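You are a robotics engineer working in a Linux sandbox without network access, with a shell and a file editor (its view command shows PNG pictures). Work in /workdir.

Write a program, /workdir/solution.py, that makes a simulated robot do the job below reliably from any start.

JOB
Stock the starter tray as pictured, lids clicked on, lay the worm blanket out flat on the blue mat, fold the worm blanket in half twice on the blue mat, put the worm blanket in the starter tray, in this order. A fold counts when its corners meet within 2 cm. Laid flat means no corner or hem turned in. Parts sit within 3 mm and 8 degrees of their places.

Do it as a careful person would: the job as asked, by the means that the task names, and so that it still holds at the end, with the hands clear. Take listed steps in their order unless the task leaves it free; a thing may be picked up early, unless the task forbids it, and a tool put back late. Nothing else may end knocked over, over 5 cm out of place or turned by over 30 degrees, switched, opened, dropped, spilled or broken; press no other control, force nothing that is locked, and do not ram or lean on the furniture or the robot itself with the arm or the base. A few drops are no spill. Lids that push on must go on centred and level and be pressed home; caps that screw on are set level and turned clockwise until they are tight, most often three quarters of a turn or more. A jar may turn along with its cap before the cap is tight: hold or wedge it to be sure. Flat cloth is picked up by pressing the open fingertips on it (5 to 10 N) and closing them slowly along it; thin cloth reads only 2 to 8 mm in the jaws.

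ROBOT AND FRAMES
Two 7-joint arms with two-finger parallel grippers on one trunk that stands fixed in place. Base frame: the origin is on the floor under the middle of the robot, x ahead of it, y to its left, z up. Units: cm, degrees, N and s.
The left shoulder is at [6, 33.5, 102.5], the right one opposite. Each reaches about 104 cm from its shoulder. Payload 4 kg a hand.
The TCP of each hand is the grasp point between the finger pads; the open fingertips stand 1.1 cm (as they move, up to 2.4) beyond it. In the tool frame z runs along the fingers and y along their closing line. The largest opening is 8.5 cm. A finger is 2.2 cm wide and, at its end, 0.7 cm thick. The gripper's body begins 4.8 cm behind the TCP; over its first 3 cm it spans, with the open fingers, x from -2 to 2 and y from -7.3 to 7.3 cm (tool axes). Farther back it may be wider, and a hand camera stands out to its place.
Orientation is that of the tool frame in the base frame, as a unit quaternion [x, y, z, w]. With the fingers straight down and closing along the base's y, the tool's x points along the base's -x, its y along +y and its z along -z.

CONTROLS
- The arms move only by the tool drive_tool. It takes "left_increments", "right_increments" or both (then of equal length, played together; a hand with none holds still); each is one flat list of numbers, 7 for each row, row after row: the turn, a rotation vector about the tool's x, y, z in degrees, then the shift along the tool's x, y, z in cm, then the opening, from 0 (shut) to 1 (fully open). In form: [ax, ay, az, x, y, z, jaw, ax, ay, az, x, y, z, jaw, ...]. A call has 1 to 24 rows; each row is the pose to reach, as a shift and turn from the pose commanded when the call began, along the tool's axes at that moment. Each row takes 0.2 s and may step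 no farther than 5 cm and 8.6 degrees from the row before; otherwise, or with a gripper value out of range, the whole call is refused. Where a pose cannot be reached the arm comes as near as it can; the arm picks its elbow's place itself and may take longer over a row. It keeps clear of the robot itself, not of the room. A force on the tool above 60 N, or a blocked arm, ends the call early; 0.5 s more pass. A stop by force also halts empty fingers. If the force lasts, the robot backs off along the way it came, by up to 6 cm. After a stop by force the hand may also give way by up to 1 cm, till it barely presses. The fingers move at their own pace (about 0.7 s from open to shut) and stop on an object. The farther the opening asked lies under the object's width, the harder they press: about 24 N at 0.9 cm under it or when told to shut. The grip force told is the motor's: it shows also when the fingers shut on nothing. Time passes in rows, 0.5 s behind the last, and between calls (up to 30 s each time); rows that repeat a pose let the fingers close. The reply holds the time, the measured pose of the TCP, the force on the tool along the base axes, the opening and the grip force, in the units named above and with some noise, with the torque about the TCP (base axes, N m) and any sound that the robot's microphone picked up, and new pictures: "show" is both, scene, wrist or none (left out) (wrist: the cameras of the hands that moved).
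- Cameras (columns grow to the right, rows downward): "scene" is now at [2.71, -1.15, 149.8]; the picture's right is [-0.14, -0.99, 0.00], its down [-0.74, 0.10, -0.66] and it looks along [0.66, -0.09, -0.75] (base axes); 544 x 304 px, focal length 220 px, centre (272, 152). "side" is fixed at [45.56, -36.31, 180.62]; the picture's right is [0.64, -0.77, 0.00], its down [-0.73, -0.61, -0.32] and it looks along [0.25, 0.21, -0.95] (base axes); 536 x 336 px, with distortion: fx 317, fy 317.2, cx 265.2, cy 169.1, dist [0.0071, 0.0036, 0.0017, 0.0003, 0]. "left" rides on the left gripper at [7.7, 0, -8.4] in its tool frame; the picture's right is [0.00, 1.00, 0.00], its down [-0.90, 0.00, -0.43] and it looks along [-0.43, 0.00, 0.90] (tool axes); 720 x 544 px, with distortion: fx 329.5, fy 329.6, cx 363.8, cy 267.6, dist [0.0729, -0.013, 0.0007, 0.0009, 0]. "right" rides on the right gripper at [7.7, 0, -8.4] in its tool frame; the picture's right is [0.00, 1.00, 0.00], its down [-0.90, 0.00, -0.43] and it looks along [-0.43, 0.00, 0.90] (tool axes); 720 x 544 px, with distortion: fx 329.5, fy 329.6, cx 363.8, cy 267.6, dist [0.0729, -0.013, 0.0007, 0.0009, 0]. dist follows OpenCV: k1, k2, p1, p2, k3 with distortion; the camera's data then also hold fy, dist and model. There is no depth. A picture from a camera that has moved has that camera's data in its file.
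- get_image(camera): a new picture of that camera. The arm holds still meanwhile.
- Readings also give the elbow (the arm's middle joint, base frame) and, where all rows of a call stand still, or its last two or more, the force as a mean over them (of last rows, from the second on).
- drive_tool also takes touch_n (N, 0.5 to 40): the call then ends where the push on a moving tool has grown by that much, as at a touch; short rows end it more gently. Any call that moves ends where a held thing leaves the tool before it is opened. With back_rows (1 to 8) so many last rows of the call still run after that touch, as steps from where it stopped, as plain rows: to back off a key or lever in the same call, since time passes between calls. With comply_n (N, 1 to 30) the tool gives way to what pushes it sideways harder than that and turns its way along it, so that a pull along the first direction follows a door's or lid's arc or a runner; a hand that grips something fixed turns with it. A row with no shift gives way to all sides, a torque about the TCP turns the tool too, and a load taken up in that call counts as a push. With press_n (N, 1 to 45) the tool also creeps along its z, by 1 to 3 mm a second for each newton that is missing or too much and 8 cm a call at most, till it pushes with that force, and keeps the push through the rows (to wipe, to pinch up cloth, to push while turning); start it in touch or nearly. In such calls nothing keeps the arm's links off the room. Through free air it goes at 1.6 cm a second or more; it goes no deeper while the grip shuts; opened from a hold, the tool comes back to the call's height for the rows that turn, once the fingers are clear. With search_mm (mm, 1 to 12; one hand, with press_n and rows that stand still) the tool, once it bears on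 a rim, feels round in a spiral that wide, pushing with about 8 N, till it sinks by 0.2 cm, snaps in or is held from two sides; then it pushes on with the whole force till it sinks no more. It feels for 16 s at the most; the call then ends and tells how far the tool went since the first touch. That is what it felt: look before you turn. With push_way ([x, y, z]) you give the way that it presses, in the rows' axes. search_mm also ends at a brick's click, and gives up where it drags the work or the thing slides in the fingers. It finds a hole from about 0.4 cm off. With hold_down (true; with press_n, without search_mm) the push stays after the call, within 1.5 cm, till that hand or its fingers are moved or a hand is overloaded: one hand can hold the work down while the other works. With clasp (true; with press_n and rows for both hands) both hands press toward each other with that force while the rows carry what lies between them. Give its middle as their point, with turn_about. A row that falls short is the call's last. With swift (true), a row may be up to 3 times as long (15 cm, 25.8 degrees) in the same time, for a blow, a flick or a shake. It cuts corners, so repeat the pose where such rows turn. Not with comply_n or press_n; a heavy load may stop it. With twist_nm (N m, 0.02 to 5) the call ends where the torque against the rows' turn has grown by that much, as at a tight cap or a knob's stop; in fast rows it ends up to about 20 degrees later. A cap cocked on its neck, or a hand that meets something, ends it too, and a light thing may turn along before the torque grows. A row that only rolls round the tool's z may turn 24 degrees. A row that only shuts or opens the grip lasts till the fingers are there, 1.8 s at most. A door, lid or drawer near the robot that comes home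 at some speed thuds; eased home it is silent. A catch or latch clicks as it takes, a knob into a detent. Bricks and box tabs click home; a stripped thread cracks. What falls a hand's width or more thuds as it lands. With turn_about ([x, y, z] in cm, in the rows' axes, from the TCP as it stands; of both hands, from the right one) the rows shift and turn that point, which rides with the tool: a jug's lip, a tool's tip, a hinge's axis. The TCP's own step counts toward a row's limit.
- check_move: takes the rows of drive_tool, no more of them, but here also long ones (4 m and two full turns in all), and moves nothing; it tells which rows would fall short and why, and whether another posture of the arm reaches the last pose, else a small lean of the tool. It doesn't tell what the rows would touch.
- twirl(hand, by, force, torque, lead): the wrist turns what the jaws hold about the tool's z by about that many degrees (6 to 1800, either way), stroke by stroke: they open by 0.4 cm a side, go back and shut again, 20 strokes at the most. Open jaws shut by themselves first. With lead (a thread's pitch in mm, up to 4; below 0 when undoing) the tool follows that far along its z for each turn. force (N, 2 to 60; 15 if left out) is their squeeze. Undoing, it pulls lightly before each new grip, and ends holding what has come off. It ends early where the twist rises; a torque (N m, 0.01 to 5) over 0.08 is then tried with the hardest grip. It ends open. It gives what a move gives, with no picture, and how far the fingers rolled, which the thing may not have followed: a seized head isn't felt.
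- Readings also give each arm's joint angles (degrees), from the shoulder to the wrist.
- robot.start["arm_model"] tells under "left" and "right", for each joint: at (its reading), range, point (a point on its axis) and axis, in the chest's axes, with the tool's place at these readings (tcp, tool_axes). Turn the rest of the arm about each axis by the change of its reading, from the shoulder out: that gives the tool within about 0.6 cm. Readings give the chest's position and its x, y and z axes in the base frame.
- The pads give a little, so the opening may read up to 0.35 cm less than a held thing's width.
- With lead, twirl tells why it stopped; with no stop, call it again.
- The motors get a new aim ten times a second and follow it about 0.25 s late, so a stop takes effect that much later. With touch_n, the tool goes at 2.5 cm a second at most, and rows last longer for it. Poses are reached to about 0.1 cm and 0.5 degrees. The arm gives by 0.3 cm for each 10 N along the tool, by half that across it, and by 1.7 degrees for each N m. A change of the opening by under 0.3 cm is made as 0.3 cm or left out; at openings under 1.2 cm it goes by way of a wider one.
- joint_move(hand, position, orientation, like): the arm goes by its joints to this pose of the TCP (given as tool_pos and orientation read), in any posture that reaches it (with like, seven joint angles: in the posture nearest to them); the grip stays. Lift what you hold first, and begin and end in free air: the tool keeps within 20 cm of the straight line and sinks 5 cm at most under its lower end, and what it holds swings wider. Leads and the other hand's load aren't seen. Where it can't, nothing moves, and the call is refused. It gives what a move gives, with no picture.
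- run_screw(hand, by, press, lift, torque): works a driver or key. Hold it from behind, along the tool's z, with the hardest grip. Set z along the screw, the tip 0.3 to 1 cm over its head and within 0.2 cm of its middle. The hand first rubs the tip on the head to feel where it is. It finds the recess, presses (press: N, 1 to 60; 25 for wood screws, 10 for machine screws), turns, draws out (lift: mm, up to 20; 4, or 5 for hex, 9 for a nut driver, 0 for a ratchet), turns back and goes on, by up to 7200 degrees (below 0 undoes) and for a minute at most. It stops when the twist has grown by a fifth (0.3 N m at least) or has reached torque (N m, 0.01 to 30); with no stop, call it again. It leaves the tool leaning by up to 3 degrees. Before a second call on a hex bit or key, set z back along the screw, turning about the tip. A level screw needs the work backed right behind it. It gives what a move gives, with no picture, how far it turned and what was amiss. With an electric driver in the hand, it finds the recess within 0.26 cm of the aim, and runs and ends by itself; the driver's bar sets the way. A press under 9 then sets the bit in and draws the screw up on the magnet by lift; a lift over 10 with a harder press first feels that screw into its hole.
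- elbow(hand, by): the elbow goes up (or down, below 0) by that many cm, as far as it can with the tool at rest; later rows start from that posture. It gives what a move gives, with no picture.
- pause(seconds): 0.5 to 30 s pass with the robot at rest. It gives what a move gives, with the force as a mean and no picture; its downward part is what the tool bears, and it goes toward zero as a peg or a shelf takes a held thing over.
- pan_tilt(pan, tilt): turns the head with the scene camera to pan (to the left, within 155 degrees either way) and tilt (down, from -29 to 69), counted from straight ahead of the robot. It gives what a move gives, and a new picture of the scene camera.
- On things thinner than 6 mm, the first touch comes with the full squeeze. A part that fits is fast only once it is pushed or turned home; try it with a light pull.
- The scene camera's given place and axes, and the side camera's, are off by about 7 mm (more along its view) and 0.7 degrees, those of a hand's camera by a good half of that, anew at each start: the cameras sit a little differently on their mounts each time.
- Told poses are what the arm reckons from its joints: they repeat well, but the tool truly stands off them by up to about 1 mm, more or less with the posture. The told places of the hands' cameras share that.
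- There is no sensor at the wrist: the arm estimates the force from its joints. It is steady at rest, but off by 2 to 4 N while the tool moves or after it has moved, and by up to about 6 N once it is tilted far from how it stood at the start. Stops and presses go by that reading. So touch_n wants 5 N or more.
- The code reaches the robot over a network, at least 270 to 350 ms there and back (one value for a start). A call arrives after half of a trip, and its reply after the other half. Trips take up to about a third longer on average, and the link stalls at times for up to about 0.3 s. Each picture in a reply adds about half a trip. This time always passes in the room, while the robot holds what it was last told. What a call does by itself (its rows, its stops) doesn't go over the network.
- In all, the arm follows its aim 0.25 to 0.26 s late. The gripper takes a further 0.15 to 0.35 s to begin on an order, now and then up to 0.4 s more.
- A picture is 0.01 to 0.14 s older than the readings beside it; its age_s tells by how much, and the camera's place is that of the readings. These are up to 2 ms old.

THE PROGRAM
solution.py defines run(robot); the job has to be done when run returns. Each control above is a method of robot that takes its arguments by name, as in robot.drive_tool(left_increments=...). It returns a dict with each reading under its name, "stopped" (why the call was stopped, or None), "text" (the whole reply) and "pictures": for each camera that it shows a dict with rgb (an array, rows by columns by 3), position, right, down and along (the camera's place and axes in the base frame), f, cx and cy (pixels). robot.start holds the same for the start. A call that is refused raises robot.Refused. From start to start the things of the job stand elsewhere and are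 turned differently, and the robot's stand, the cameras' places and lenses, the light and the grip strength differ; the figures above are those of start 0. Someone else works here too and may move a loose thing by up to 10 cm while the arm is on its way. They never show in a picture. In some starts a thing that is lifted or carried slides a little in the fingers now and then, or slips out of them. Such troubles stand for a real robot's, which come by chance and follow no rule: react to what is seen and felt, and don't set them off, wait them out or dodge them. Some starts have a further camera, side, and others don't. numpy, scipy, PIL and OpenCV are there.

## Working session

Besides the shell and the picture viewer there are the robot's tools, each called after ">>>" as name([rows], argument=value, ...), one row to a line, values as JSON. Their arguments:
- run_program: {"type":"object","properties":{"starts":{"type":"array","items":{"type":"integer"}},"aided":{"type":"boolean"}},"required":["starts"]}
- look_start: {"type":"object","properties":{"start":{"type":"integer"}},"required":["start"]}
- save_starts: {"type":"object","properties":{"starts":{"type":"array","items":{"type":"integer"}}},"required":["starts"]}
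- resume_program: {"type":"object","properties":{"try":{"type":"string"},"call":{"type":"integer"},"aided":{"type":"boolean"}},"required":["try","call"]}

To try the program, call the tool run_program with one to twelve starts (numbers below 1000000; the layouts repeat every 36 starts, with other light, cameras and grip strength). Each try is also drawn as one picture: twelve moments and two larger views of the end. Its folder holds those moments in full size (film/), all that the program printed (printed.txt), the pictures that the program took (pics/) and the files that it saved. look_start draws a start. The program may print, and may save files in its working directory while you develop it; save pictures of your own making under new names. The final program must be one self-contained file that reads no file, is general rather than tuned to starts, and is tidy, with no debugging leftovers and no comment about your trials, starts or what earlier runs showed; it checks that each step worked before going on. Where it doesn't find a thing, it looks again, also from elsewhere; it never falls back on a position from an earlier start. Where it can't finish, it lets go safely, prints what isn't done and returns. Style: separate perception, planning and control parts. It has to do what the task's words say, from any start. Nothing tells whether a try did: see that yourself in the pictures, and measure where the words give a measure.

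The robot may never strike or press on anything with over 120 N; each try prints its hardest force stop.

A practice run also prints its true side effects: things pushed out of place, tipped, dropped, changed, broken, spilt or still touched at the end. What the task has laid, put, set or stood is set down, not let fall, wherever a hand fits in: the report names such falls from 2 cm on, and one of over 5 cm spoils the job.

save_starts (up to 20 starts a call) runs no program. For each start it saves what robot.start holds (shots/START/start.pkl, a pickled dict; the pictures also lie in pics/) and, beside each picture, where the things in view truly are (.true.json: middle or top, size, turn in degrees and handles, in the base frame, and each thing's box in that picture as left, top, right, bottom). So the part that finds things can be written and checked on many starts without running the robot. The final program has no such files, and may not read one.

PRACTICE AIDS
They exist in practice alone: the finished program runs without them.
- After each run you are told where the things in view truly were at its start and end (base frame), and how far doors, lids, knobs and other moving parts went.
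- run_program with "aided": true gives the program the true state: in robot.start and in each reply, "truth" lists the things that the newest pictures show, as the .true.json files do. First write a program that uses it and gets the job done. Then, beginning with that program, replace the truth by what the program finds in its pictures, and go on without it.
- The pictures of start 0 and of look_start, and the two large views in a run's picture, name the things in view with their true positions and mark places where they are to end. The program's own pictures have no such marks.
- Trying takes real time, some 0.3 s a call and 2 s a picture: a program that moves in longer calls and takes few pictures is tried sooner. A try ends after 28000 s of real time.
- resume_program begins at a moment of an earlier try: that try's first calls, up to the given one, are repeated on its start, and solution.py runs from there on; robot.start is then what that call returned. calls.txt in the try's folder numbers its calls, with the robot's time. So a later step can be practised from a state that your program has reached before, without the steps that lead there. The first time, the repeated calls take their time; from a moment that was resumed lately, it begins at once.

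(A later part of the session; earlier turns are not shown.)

```bash
cd /workdir; ls; wc -l src/*.py
```

```text
dev
exp
old
pics
runs
shots
solution.py
src
start0
tools
v
   72 src/00_head.py
   86 src/10_camera.py
  204 src/20_parts.py
  374 src/30_cloth.py
   97 src/40_plan.py
  319 src/45_plan_cloth.py
  131 src/50_control.py
  234 src/60_stock.py
  419 src/70_blanket.py
   18 src/90_run.py
 1954 total
```

```bash
cd /workdir; cat src/00_head.py src/10_camera.py src/30_cloth.py
```

```text
"""Stock the starter tray, then lay out, fold twice and pack the worm blanket.

Parts of this file: geometry, perception (pictures in, places out), planning (places in,
poses out), control (poses in, robot calls out) and the job's steps.
Units are cm, degrees and N; places are in the robot's base frame.
"""
from dataclasses import dataclass, replace
from itertools import combinations, permutations, product

import cv2
import numpy as np
from scipy.ndimage import binary_fill_holes, distance_transform_edt, map_coordinates
from scipy.optimize import least_squares
from scipy.spatial import ConvexHull
from scipy.spatial.transform import Rotation

# ======================================================================== geometry

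UP = np.array([0.0, 0.0, 1.0])
HANDS = ("left", "right")
SIDE = {"left": 1, "right": -1}
OTHER = {"left": "right", "right": "left"}


def unit(v):
    v = np.asarray(v, float)
    return v / np.maximum(np.linalg.norm(v, axis=-1, keepdims=True), 1e-9)


def dist(a, b):
    return np.linalg.norm(np.asarray(a, float) - np.asarray(b, float), axis=-1)


def heading(v):
    return np.degrees(np.arctan2(v[1], v[0]))


def way(angle):
    return np.array([np.cos(np.radians(angle)), np.sin(np.radians(angle))])


def wrap(angle, period=360):
    return (angle + period / 2) % period - period / 2


def square(v):
    """v turned a quarter to the left."""
    return np.array([-v[1], v[0]])


def cross2(a, b):
    return a[..., 0] * b[..., 1] - a[..., 1] * b[..., 0]


def xyz(p, z):
    """The point, or the points, p at height z."""
    p = np.asarray(p, float)
    return np.concatenate([p[..., :2], np.full(p.shape[:-1] + (1,), z, float)], axis=-1)


def turn(axis, angle):
    return Rotation.from_rotvec(np.radians(angle) * unit(axis)).as_matrix()


def ramp(x, low, high):
    """0 at low, 1 at high, linear in between."""
    return np.clip((x - low) / (high - low), 0, 1)


def grid(xs, ys):
    return np.stack(np.meshgrid(xs, ys, indexing="ij"), axis=-1)

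# ======================================================================== perception: pictures

# Hue window and least saturation of each paint, in a picture balanced on the white table.
PAINTS = {"red": (-18, 16, 0.40), "yellow": (39, 70, 0.48), "green": (95, 170, 0.25),
          "blue": (195, 235, 0.25), "brown": (5, 36, 0.38)}


class View:
    """One picture with the camera that took it."""

    def __init__(self, picture, mount=None, cast=None):
        self.raw = np.asarray(picture["rgb"], np.float32)
        self.told_place = np.array(picture["position"], float)
        self.told_axes = np.array([picture[k] for k in ("right", "down", "along")], float).T
        self.focal = np.array([picture["f"], picture.get("fy", picture["f"])])
        self.centre = np.array([picture["cx"], picture["cy"]])
        self.lens = np.array(picture.get("dist", np.zeros(5)), float)
        self.remount(np.zeros(6) if mount is None else mount)
        unclipped = self.raw[self.raw.max(axis=2) < 252]
        least = unclipped.min(axis=1)
        low, high = np.percentile(least, [94, 99])
        white = np.median(unclipped[(least >= low) & (least <= high)], axis=0)
        self.cast = white / white.mean() if cast is None else cast
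        self.rgb = cv2.GaussianBlur(self.raw / (self.cast * white.mean()).astype(np.float32), (0, 0), 0.7)
        self.hsv = cv2.cvtColor(self.rgb, cv2.COLOR_RGB2HSV)
        self.grey = np.log(self.rgb.mean(axis=-1) + 0.01)
        self._paints = {}

    def remount(self, mount):
        """Apply the camera's true seat: a shift (cm) and a turn (degrees) in its own axes."""
        self.place = self.told_place + self.told_axes @ mount[:3]
        self.axes = self.told_axes @ Rotation.from_rotvec(np.radians(mount[3:])).as_matrix()

    def project(self, points):
        q = (np.asarray(points, float) - self.place) @ self.axes
        depth = np.maximum(q[..., 2], 0.1)
        x, y = q[..., 0] / depth, q[..., 1] / depth
        r = np.minimum(x * x + y * y, 3)
        k1, k2, p1, p2, k3 = self.lens
        gain = 1 + r * (k1 + r * (k2 + r * k3))
        bent = np.stack([x * gain + 2 * p1 * x * y + p2 * (r + 2 * x * x),
                         y * gain + p1 * (r + 2 * y * y) + 2 * p2 * x * y], axis=-1)
        return bent * self.focal + self.centre

    def sample(self, image, uv):
        """The image at the pixel places uv; zero outside the picture."""
        at = [uv[..., 1], uv[..., 0]]
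        if image.ndim == 2:
            return map_coordinates(image, at, order=1)
        return np.stack([map_coordinates(image[..., k], at, order=1) for k in range(3)], axis=-1)

    def shows(self, uv, margin=3):
        size = np.array(self.raw.shape[1::-1])
        return ((uv >= margin) & (uv < size - margin)).all(axis=-1)

    def paint(self, name):
        """How much each pixel looks like that paint, from 0 to 1."""
        if name not in self._paints:
            hue, saturation, value = np.moveaxis(self.hsv, -1, 0)
            if name == "white":
                like = ramp(saturation, 0.36, 0.22)
            else:
                low, high, least = PAINTS[name]
                off = np.abs(wrap(hue - (low + high) / 2)) - (high - low) / 2
                like = ramp(off, 3, -3) * ramp(saturation, least - 0.06, least + 0.06) * ramp(value, 0.06, 0.12)
            self._paints[name] = like.astype(np.float32)
        return self._paints[name]

    def contrast(self, uv, normal, reach=1.2):
        """Colour difference across the pixel places uv, along their normals."""
        a, b = (np.sqrt(self.sample(self.rgb, uv + s * reach * normal) + 0.02) for s in (1, -1))
        return dist(a, b) * self.shows(uv)

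    def edges(self, uv, normal, span):
        """The sharpest colour step within span pixels of each place; also its strength."""
        steps = np.arange(-span, span + 0.01, 0.2)
        line = uv[:, None] + normal[:, None] * steps[:, None]
        a, b = (self.sample(self.rgb, line + s * 0.7 * normal[:, None]) for s in (1, -1))
        slope = dist(a, b)
        peak = np.zeros_like(slope, bool)
        peak[:, 1:-1] = (slope[:, 1:-1] >= slope[:, :-2]) & (slope[:, 1:-1] > slope[:, 2:])
        merit = slope * peak * np.exp(-0.5 * (steps / (0.6 * span)) ** 2)
        best = merit.argmax(axis=1)
        rows = np.arange(len(uv))
        return line[rows, best], (slope * peak)[rows, best] * self.shows(uv, span + 2)

# ======================================================================== perception: mat and blanket

CELL = 0.1                  # of the charts, which show the table from straight above
MAT_THICK = 0.2
LONG, SHORT = 37.2, 27.2    # the blanket's hems
FLAT, HALVED, QUARTERED = (SHORT, LONG), (27.3, 18.5), (13.9, 18.5)     # its depth and width, step by step


@dataclass
class Mat:
    centre: np.ndarray
    half: np.ndarray        # half its depth and half its width
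    angle: float
    z: float

    @property
    def axes(self):
        return np.array([way(self.angle), square(way(self.angle))])

    def at(self, ahead, left):
        return self.centre + np.array([ahead, left]) @ self.axes

    def local(self, p):
        """How far ahead of the middle and to the left of it p lies."""
        return (p[..., :2] - self.centre) @ self.axes.T

    def margin(self, p):
        """How far inside the mat's border p lies."""
        return (self.half - np.abs(self.local(p))).min(axis=-1)

    def border(self):
        """Points along the straight parts of the border, and the outward ways there."""
        runs = np.linspace(-0.88, 0.88, 30)
        sides = [(s, t, s, 0) for s in (1, -1) for t in runs] + [(t, s, 0, s) for s in (1, -1) for t in runs]
        sides = np.array(sides)
        return xyz(self.centre + (sides[:, :2] * self.half) @ self.axes, self.z), xyz(sides[:, 2:] @ self.axes, 0)


def chart_places(low, high):
    return grid(np.arange(low[0], high[0], CELL), np.arange(low[1], high[1], CELL))


def patches(mask, places, thinnest=3):
    """Outlines of the patches of a chart, the largest first; thinnest is in cells."""
    mask = cv2.morphologyEx(mask.astype(np.uint8), cv2.MORPH_OPEN, np.ones((thinnest, thinnest)))
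    contours = sorted(cv2.findContours(mask, cv2.RETR_EXTERNAL, cv2.CHAIN_APPROX_NONE)[0], key=cv2.contourArea)
    return [places[c[:, 0, 1], c[:, 0, 0]] for c in reversed(contours)]


def area(polygon):
    """Positive for a polygon that runs counterclockwise."""
    return cross2(polygon, np.roll(polygon, -1, axis=0)).sum() / 2


def find_mat(view, z, region):
    places = chart_places(region[::2], region[1::2])
    blue = view.sample(view.paint("blue"), view.project(xyz(places, z))) > 0.5
    large = [patch for patch in patches(blue, places) if abs(area(patch)) > 60]
    if not large:
        return None
    centre, size, angle = cv2.minAreaRect(np.concatenate(large).astype(np.float32))
    if min(size) < SHORT or max(size) < LONG:
        return None
    size = size if abs(wrap(angle, 180)) <= 45 else size[::-1]
    return Mat(np.array(centre), np.array(size) / 2, wrap(angle, 90), z)


def seat_on_mat(mat, seated, unseated):
    """From the mat's border as a seated camera and another one see it: the exact mat, and the other's seat."""
    def unpack(x):
        for view in unseated:
            view.remount(x[:6])
        return Mat(x[6:8], x[8:10], x[10], mat.z)

    def marks_of(view, points, outward, span):
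        uv = view.project(points)
        normals = unit(view.project(points + 0.1 * outward) - uv)
        pixels, strength = view.edges(uv, normals, span)
        inside, outside = (pixels + s * 3 * normals for s in (-1, 1))
        good = ((strength > 0.04) & (view.sample(view.paint("blue"), inside) > 0.5)
                & (view.sample(view.paint("white"), outside) > 0.5) & (view.sample(view.hsv[..., 2], outside) > 0.45))
        return view, good, pixels[good], normals[good]

    def residuals(x):
        points = unpack(x).border()[0]
        return np.concatenate([((view.project(points[good]) - pixels) * normals).sum(axis=-1)
                               for view, good, pixels, normals in marks] + [2 * x[:6]])

    x = np.r_[np.zeros(6), mat.centre, mat.half, mat.angle]
    for span in (12, 4):
        marks = [marks_of(view, *unpack(x).border(), span) for view in seated + unseated]
        fit = least_squares(residuals, x, loss="soft_l1", f_scale=0.5)
        x = fit.x
    if min(good.sum() for _, good, _, _ in marks) < 25 or np.median(np.abs(fit.fun)) > 0.6:
        return None
    return unpack(x), x[:6]


def warmth(view, places, z):
    """How much redder than blue the picture is at these places; greenish things count as cold."""
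    red, green, blue = np.moveaxis(view.sample(view.rgb, view.project(xyz(places, z))) + 0.01, -1, 0)
    return cv2.GaussianBlur(np.log(red / blue), (0, 0), 0.8) * (red > 0.98 * green)


class BlanketFinder:
    """Finds the blanket by its warm colour. The tray is of a like colour and is looked into apart."""

    def __init__(self, mat, rings):
        self.mat = mat
        self.rings = rings

    def chart(self, view, places):
        """At which of the places the blanket lies; the blue mat allows a lower threshold."""
        z = self.mat.z + 0.3
        foot = tray_corners(self.rings)
        rim = xyz(foot, z + TRAY_WALL) - view.place
        hidden = ConvexHull(np.concatenate([foot, (view.place + rim * (z - view.place[2]) / rim[:, 2:])[:, :2]]))
        clear = (places @ hidden.equations[:, :2].T + hidden.equations[:, 2] > 0.5).any(axis=-1)
        return clear & (warmth(view, places, z) > np.where(self.mat.margin(places) > 0.3, 0.14, 0.3))

    def outline(self, view):
        """The outline on and about the mat, or None."""
        mat = self.mat
        places = chart_places(mat.centre - mat.half - (3, 12), mat.centre + mat.half + (3, 8))
        found = patches(self.chart(view, places), places)
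        return Outline(found[0], view, mat.z + 0.3) if found and abs(area(found[0])) > 40 else None

    def packet(self, view):
        """The outline in the tray's big bay, or None."""
        middle, along, inward = tray_frame(self.rings)
        places = middle + chart_places((-9.8, 4.0), (9.8, 28.8)) @ [along, inward]
        warm = np.clip(200 * warmth(view, places, self.mat.z + 0.8), 0, 255).astype(np.uint8)
        mask = cv2.threshold(warm, 0, 1, cv2.THRESH_OTSU)[1] > 0
        found = patches(binary_fill_holes(mask), places, 15)
        distinct = found and not mask.all() and np.median(warm[mask]) - np.median(warm[~mask]) > 45
        return Outline(found[0], view, self.mat.z + 0.8) if distinct and abs(area(found[0])) > 60 else None

    def edge(self, view, place, inward):
        """Where the edge near place really is, looking along inward; None if there is none."""
        depths = np.arange(2.5, -2.5, -0.02)
        lines = place + grid(depths, np.linspace(-1, 1, 21)) @ [inward, square(inward)]
        end = int(np.median(self.chart(view, lines).argmin(axis=0)))
        return place + depths[end] * inward if end else None

    def tip(self, view, place, inward):
        """The outermost point near place, or else the edge there; None if there is neither."""
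        places = chart_places(place - 4, place + 4)
        for ring in patches(self.chart(view, places), places)[:1]:
            out = (place - ring) @ inward - 0.25 * np.abs(cross2(ring - place, inward))
            tip = ring[out > out.max() - 0.2].mean(axis=0) - 0.1 * inward
            if dist(tip, place) < 2.2:
                return tip
        return self.edge(view, place, inward)

    def corner(self, view, place, inward, sideways):
        """Where the two edges near place really meet, looking along inward and sideways; None if they don't."""
        first, second = self.edge(view, place + 2.2 * sideways, inward), self.edge(view, place + 2 * inward, sideways)
        if first is None or second is None:
            return None
        return place + (first - place) @ inward * inward + (second - place) @ sideways * sideways

    def breadth(self, view, place, inward):
        """From end to end along the edge at place, a little inside it."""
        runs = np.arange(5, 17, CELL)
        lines = [place + grid(np.arange(2.5, 4, CELL), side * runs) @ [inward, square(inward)] for side in (1, -1)]
        return sum(runs[np.argmin(self.chart(view, line).mean(axis=0) > 0.5)] for line in lines)


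@dataclass
class Corner:
    place: np.ndarray
    inward: np.ndarray      # halfway between its two edges
    flaw: float             # 0 for a sharp right angle with straight edges
    index: int              # along the outline


class Outline:
    """The blanket from above, as a view shows it at height z: points running counterclockwise, one CELL apart."""

    def __init__(self, contour, view, z):
        self.view, self.z = view, z
        ring = cv2.approxPolyDP(contour.astype(np.float32), 0.9 * CELL, True)[:, 0].astype(float)
        ring = ring if area(ring) > 0 else ring[::-1]
        ring = np.concatenate([ring, ring[:1]])
        run = np.r_[0, np.cumsum(dist(ring[1:], ring[:-1]))]
        steps = np.arange(0, run[-1], CELL)
        self.points = np.stack([np.interp(steps, run, ring[:, k]) for k in (0, 1)], axis=-1)
        self.centre = self.points.mean(axis=0)
        self.cover = area(self.points) / (LONG * SHORT)
        self._origin = self.points.min(axis=0) - 1
        cells = np.round((self.points - self._origin) / CELL).astype(np.int32)
        filled = cv2.fillPoly(np.zeros(cells.max(axis=0) + 10, np.uint8), [cells[:, ::-1].copy()], 1)
        self._depths = CELL * (distance_transform_edt(filled) - distance_transform_edt(1 - filled) - 0.5)

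    def stretch(self, start, stop):
        """The points from one index to another, counterclockwise."""
        count = len(self.points)
        return self.points[np.arange(start, start + (stop - start) % count + 1) % count]

    def corner(self, index):
        place = self.points[index]
        edges, feet, wobble = [], [], 0
        for part in (self.stretch(index + 8, index + 55), self.stretch(index - 55, index - 8)):
            foot = part.mean(axis=0)
            edge = np.linalg.svd(part - foot, full_matrices=False)[2][0]
            edges.append(edge * np.sign(edge @ (foot - place)))
            feet.append(foot)
            wobble = max(wobble, np.abs(cross2(part - foot, edge)).max())
        inward = unit(square(edges[0]) - square(edges[1]) + edges[0] + edges[1])
        blunt = max(cross2(edges[0], place - feet[0]), 0) + max(cross2(place - feet[1], edges[1]), 0)
        angle = (heading(edges[1]) - heading(edges[0])) % 360
        return Corner(place, inward, abs(angle - 90) / 15 + wobble / 0.25 + blunt / 0.3, index)

    def corners(self):
        """All that sticks out at less than 130 degrees, in order along the outline."""
        back, on = (np.roll(self.points, k, axis=0) - self.points for k in (25, -25))
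        angles = np.degrees(np.arctan2(cross2(on, back), (on * back).sum(axis=-1))) % 360
        kept = []
        for index in np.argsort(angles):
            if angles[index] < 130 and all(dist(self.points[index], self.points[k]) > 3 for k in kept):
                kept.append(index)
        return [self.corner(index) for index in sorted(kept)]

    def outermost(self, angle):
        return self.corner((self.points @ way(angle)).argmax())

    def ends(self):
        """The two points that lie farthest apart, the left one first."""
        hull = ConvexHull(self.points).vertices
        pair = max(combinations(hull, 2), key=lambda pair: dist(*self.points[list(pair)]))
        ends = [replace(self.corner(index), inward=unit(self.centre - self.points[index])) for index in pair]
        return sorted(ends, key=lambda end: -end.place[1])

    def depth(self, places):
        """How far inside the outline the places lie."""
        cells = ((places - self._origin) / CELL).reshape(-1, 2)
        return map_coordinates(self._depths, cells.T, order=1, mode="nearest").reshape(np.shape(places)[:-1])

    def inside(self):
        """Places well inside the outline."""
        places = chart_places(self.points.min(axis=0), self.points.max(axis=0))[::15, ::15].reshape(-1, 2)
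        return places[self.depth(places) > 1.5]

    def shade(self, places):
        return self.view.sample(self.view.grey, self.view.project(xyz(places, self.z)))

    def shade_lines(self, band, border):
        """For each line along a band of places: how much darker it is than either neighbour, on the blanket."""
        shade, inside = self.shade(band), self.depth(band[:, 3:-3]) > border
        return np.array([((beside - shade[:, 3:-3]) * inside).mean(axis=0) for beside in (shade[:, :-6], shade[:, 6:])])

    def shadowed(self, place):
        """Whether something that is turned over casts a shadow on the blanket near place."""
        places = chart_places(place - 1.8, place + 1.8)
        shade = self.shade(places)[self.depth(places) > 0.2]
        return np.percentile(shade, 1) < np.median(shade) - 0.2

    def setback(self, corner, along, inward):
        """How far inside a corner the upper layer's hem passes, by the shadow that it casts along a side."""
        depths = np.arange(-1, 4.5, 0.08)
        band = grid(np.arange(1, 9, CELL), depths)
        bands = [corner + band @ [along + slope * inward, inward] for slope in np.arange(-0.16, 0.17, 0.02)]
        inner = np.array([self.shade_lines(band, 0.6).mean(axis=0) for band in bands])
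        outer = np.array([self.shade_lines(band, 0.22).min(axis=0) for band in bands])
        darkness, grain = np.maximum(inner, outer).max(axis=0), np.median(np.abs(inner[:, len(depths) // 2:]))
        return max(depths[3 + darkness.argmax()] + 0.25, 0) if darkness.max() > 0.008 + 3 * grain else 0.0

    def seam(self, peak, toward):
        """How sharp a line runs over the blanket, some way from a corner and about toward another."""
        band = grid(np.arange(9, 18, CELL), np.arange(-2.2, 2.2, 0.08))
        return max(np.abs(self.shade_lines(peak + band @ [along, square(along)], 0.65).mean(axis=0)).max()
                   for along in way(heading(toward - peak) + np.arange(-20, 20.1, 1.0)).T)

    def long_chords(self):
        return [(a, b) for a, b in permutations(self.corners(), 2) if LONG - 8 < dist(a.place, b.place) < LONG + 2]

    def outer_hems(self):
        """Long hems along the outline, as (corner, corner, doubt)."""
        return [(a, b, self.bulge(a, b)) for a, b in self.long_chords() if self.bulge(a, b) < 4.5]

    def has_whole_hem(self):
        return any(dist(a.place, b.place) + bulge > LONG - 1.9 and max(a.flaw, b.flaw) < 5
                   for a, b, bulge in self.outer_hems())

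    def upper_hems(self):
        """Of the blanket doubled along its diagonal: long hems that run over it, in the same form."""
        seams = [(a, b, self.seam(a.place, b.place)) for a, b in self.long_chords() if a.place[0] > b.place[0] + 7]
        return [(a, b, 0.3 / seam) for a, b, seam in seams if seam > 0.012]

    def bulge(self, a, b):
        """How far the outline strays from the straight line between two corners."""
        return np.abs(cross2(self.stretch(a.index, b.index) - a.place, unit(b.place - a.place))).max()


def stray(off):
    """The cost of points that lie by off outside a line; dents count little."""
    return np.where(off > 0, np.minimum(off, 1.5), np.minimum(-off, 0.35)).sum(axis=-1)


def straight_part(points, facing):
    """The line along which most of a side runs, as (outward way, its reach that way)."""
    ways = way(facing + np.arange(-15, 15.1, 0.25)).T
    reaches = ways @ points[::3].T
    lines = np.percentile(reaches, np.arange(35, 100, 5), axis=1)
    cost = stray(reaches - lines[..., None])
    best = np.unravel_index(cost.argmin(), cost.shape)
    return ways[best[1]], lines[best]


def meeting_points(lines):
    return np.array([np.linalg.solve(*map(np.array, zip(lines[k - 1], lines[k]))) for k in range(4)])


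class Sheet:
    """An outline taken as a rectangle that lies about square to the robot.

    Corners count counterclockwise from the far left one, and so do the sides that begin at them.
    """

    def __init__(self, outline):
        self.outline = outline
        self.angle = wrap(cv2.minAreaRect(outline.points.astype(np.float32))[2], 90)
        self.corners = [replace(outline.outermost(angle), inward=-way(angle))
                        for angle in self.angle + np.arange(45, 360, 90)]
        self.places = np.array([corner.place for corner in self.corners])
        self.sides = [outline.stretch(self.corners[k].index, self.corners[(k + 1) % 4].index) for k in range(4)]
        self.lines = [straight_part(side, self.angle + 90 * k + 90) for k, side in enumerate(self.sides)]
        self.outward = np.array([outward for outward, _ in self.lines])
        self.frame = meeting_points(self.lines)
        self.left, self.near, self.right, self.far = (self.frame + np.roll(self.frame, -1, axis=0)) / 2

    def lengths(self):
        return dist(self.frame, np.roll(self.frame, -1, axis=0))

    def unevenness(self, k):
        """How the shade varies inward from a side; a plain hem is even, a rolled one is not."""
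        side = self.sides[k][len(self.sides[k]) // 8:][:len(self.sides[k]) * 3 // 4 + 1]
        return self.outline.shade(side[:, None] - np.arange(0.4, 4, CELL)[:, None] * self.outward[k]).mean(axis=0).std()

    def whole_lines(self):
        """The sides of the whole flat blanket, set where they share most with the plain hems."""
        trust = 1 / (0.005 + np.array([self.unevenness(k) for k in range(4)]))

        def pair(k, outward):
            span = FLAT[1 - k]
            reaches = self.outline.centre @ outward + span / 2 + np.arange(-6, 6, CELL)[:, None]
            cost = np.average([stray(self.sides[k][::3] @ outward - reaches),
                               stray(reaches - span - self.sides[k + 2][::3] @ outward)], 0, trust[k::2])
            reach = reaches[cost.argmin(), 0]
            return cost.min(), (outward, reach), (-outward, span - reach)

        fits = [[pair(k, way(angle + 90 * k + 90)) for k in (0, 1)] for angle in self.angle + np.arange(-12, 12.1, 0.5)]
        across, ahead = min(fits, key=lambda fit: fit[0][0] + fit[1][0])
        return [across[1], ahead[1], across[2], ahead[2]]

    def notch(self, lines):
        """Where the outline falls short of these sides the most: (place on it, way from the sides to there)."""
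        points, notches = self.outline.points, []
        for corner, side, (outward, reach) in zip(meeting_points(lines), self.sides, lines):
            place = points[dist(points, corner).argmin()]
            notches.append((place, (place - corner) * (self.outline.depth(corner) < 0)))
            depths = np.maximum(reach - side @ outward, 1e-3)
            middle = int(np.average(np.arange(len(side)), weights=depths ** 4))
            notches.append((side[middle], -1.25 * depths[middle] * outward))
        return max(notches, key=lambda notch: np.linalg.norm(notch[1]))

    def slack(self, size):
        """By how much the frame differs from a rectangle of that depth and width."""
        return max(*np.abs(self.lengths() - np.tile(size, 2)), np.ptp(dist(self.frame[:2], self.frame[2:])) / 2)

    def misfit(self, size):
        """By how much the outline does."""
        return max(self.slack(size), *(np.abs((side - corner) @ outward).max()
                                       for side, corner, outward in zip(self.sides, self.frame, self.outward)))
```

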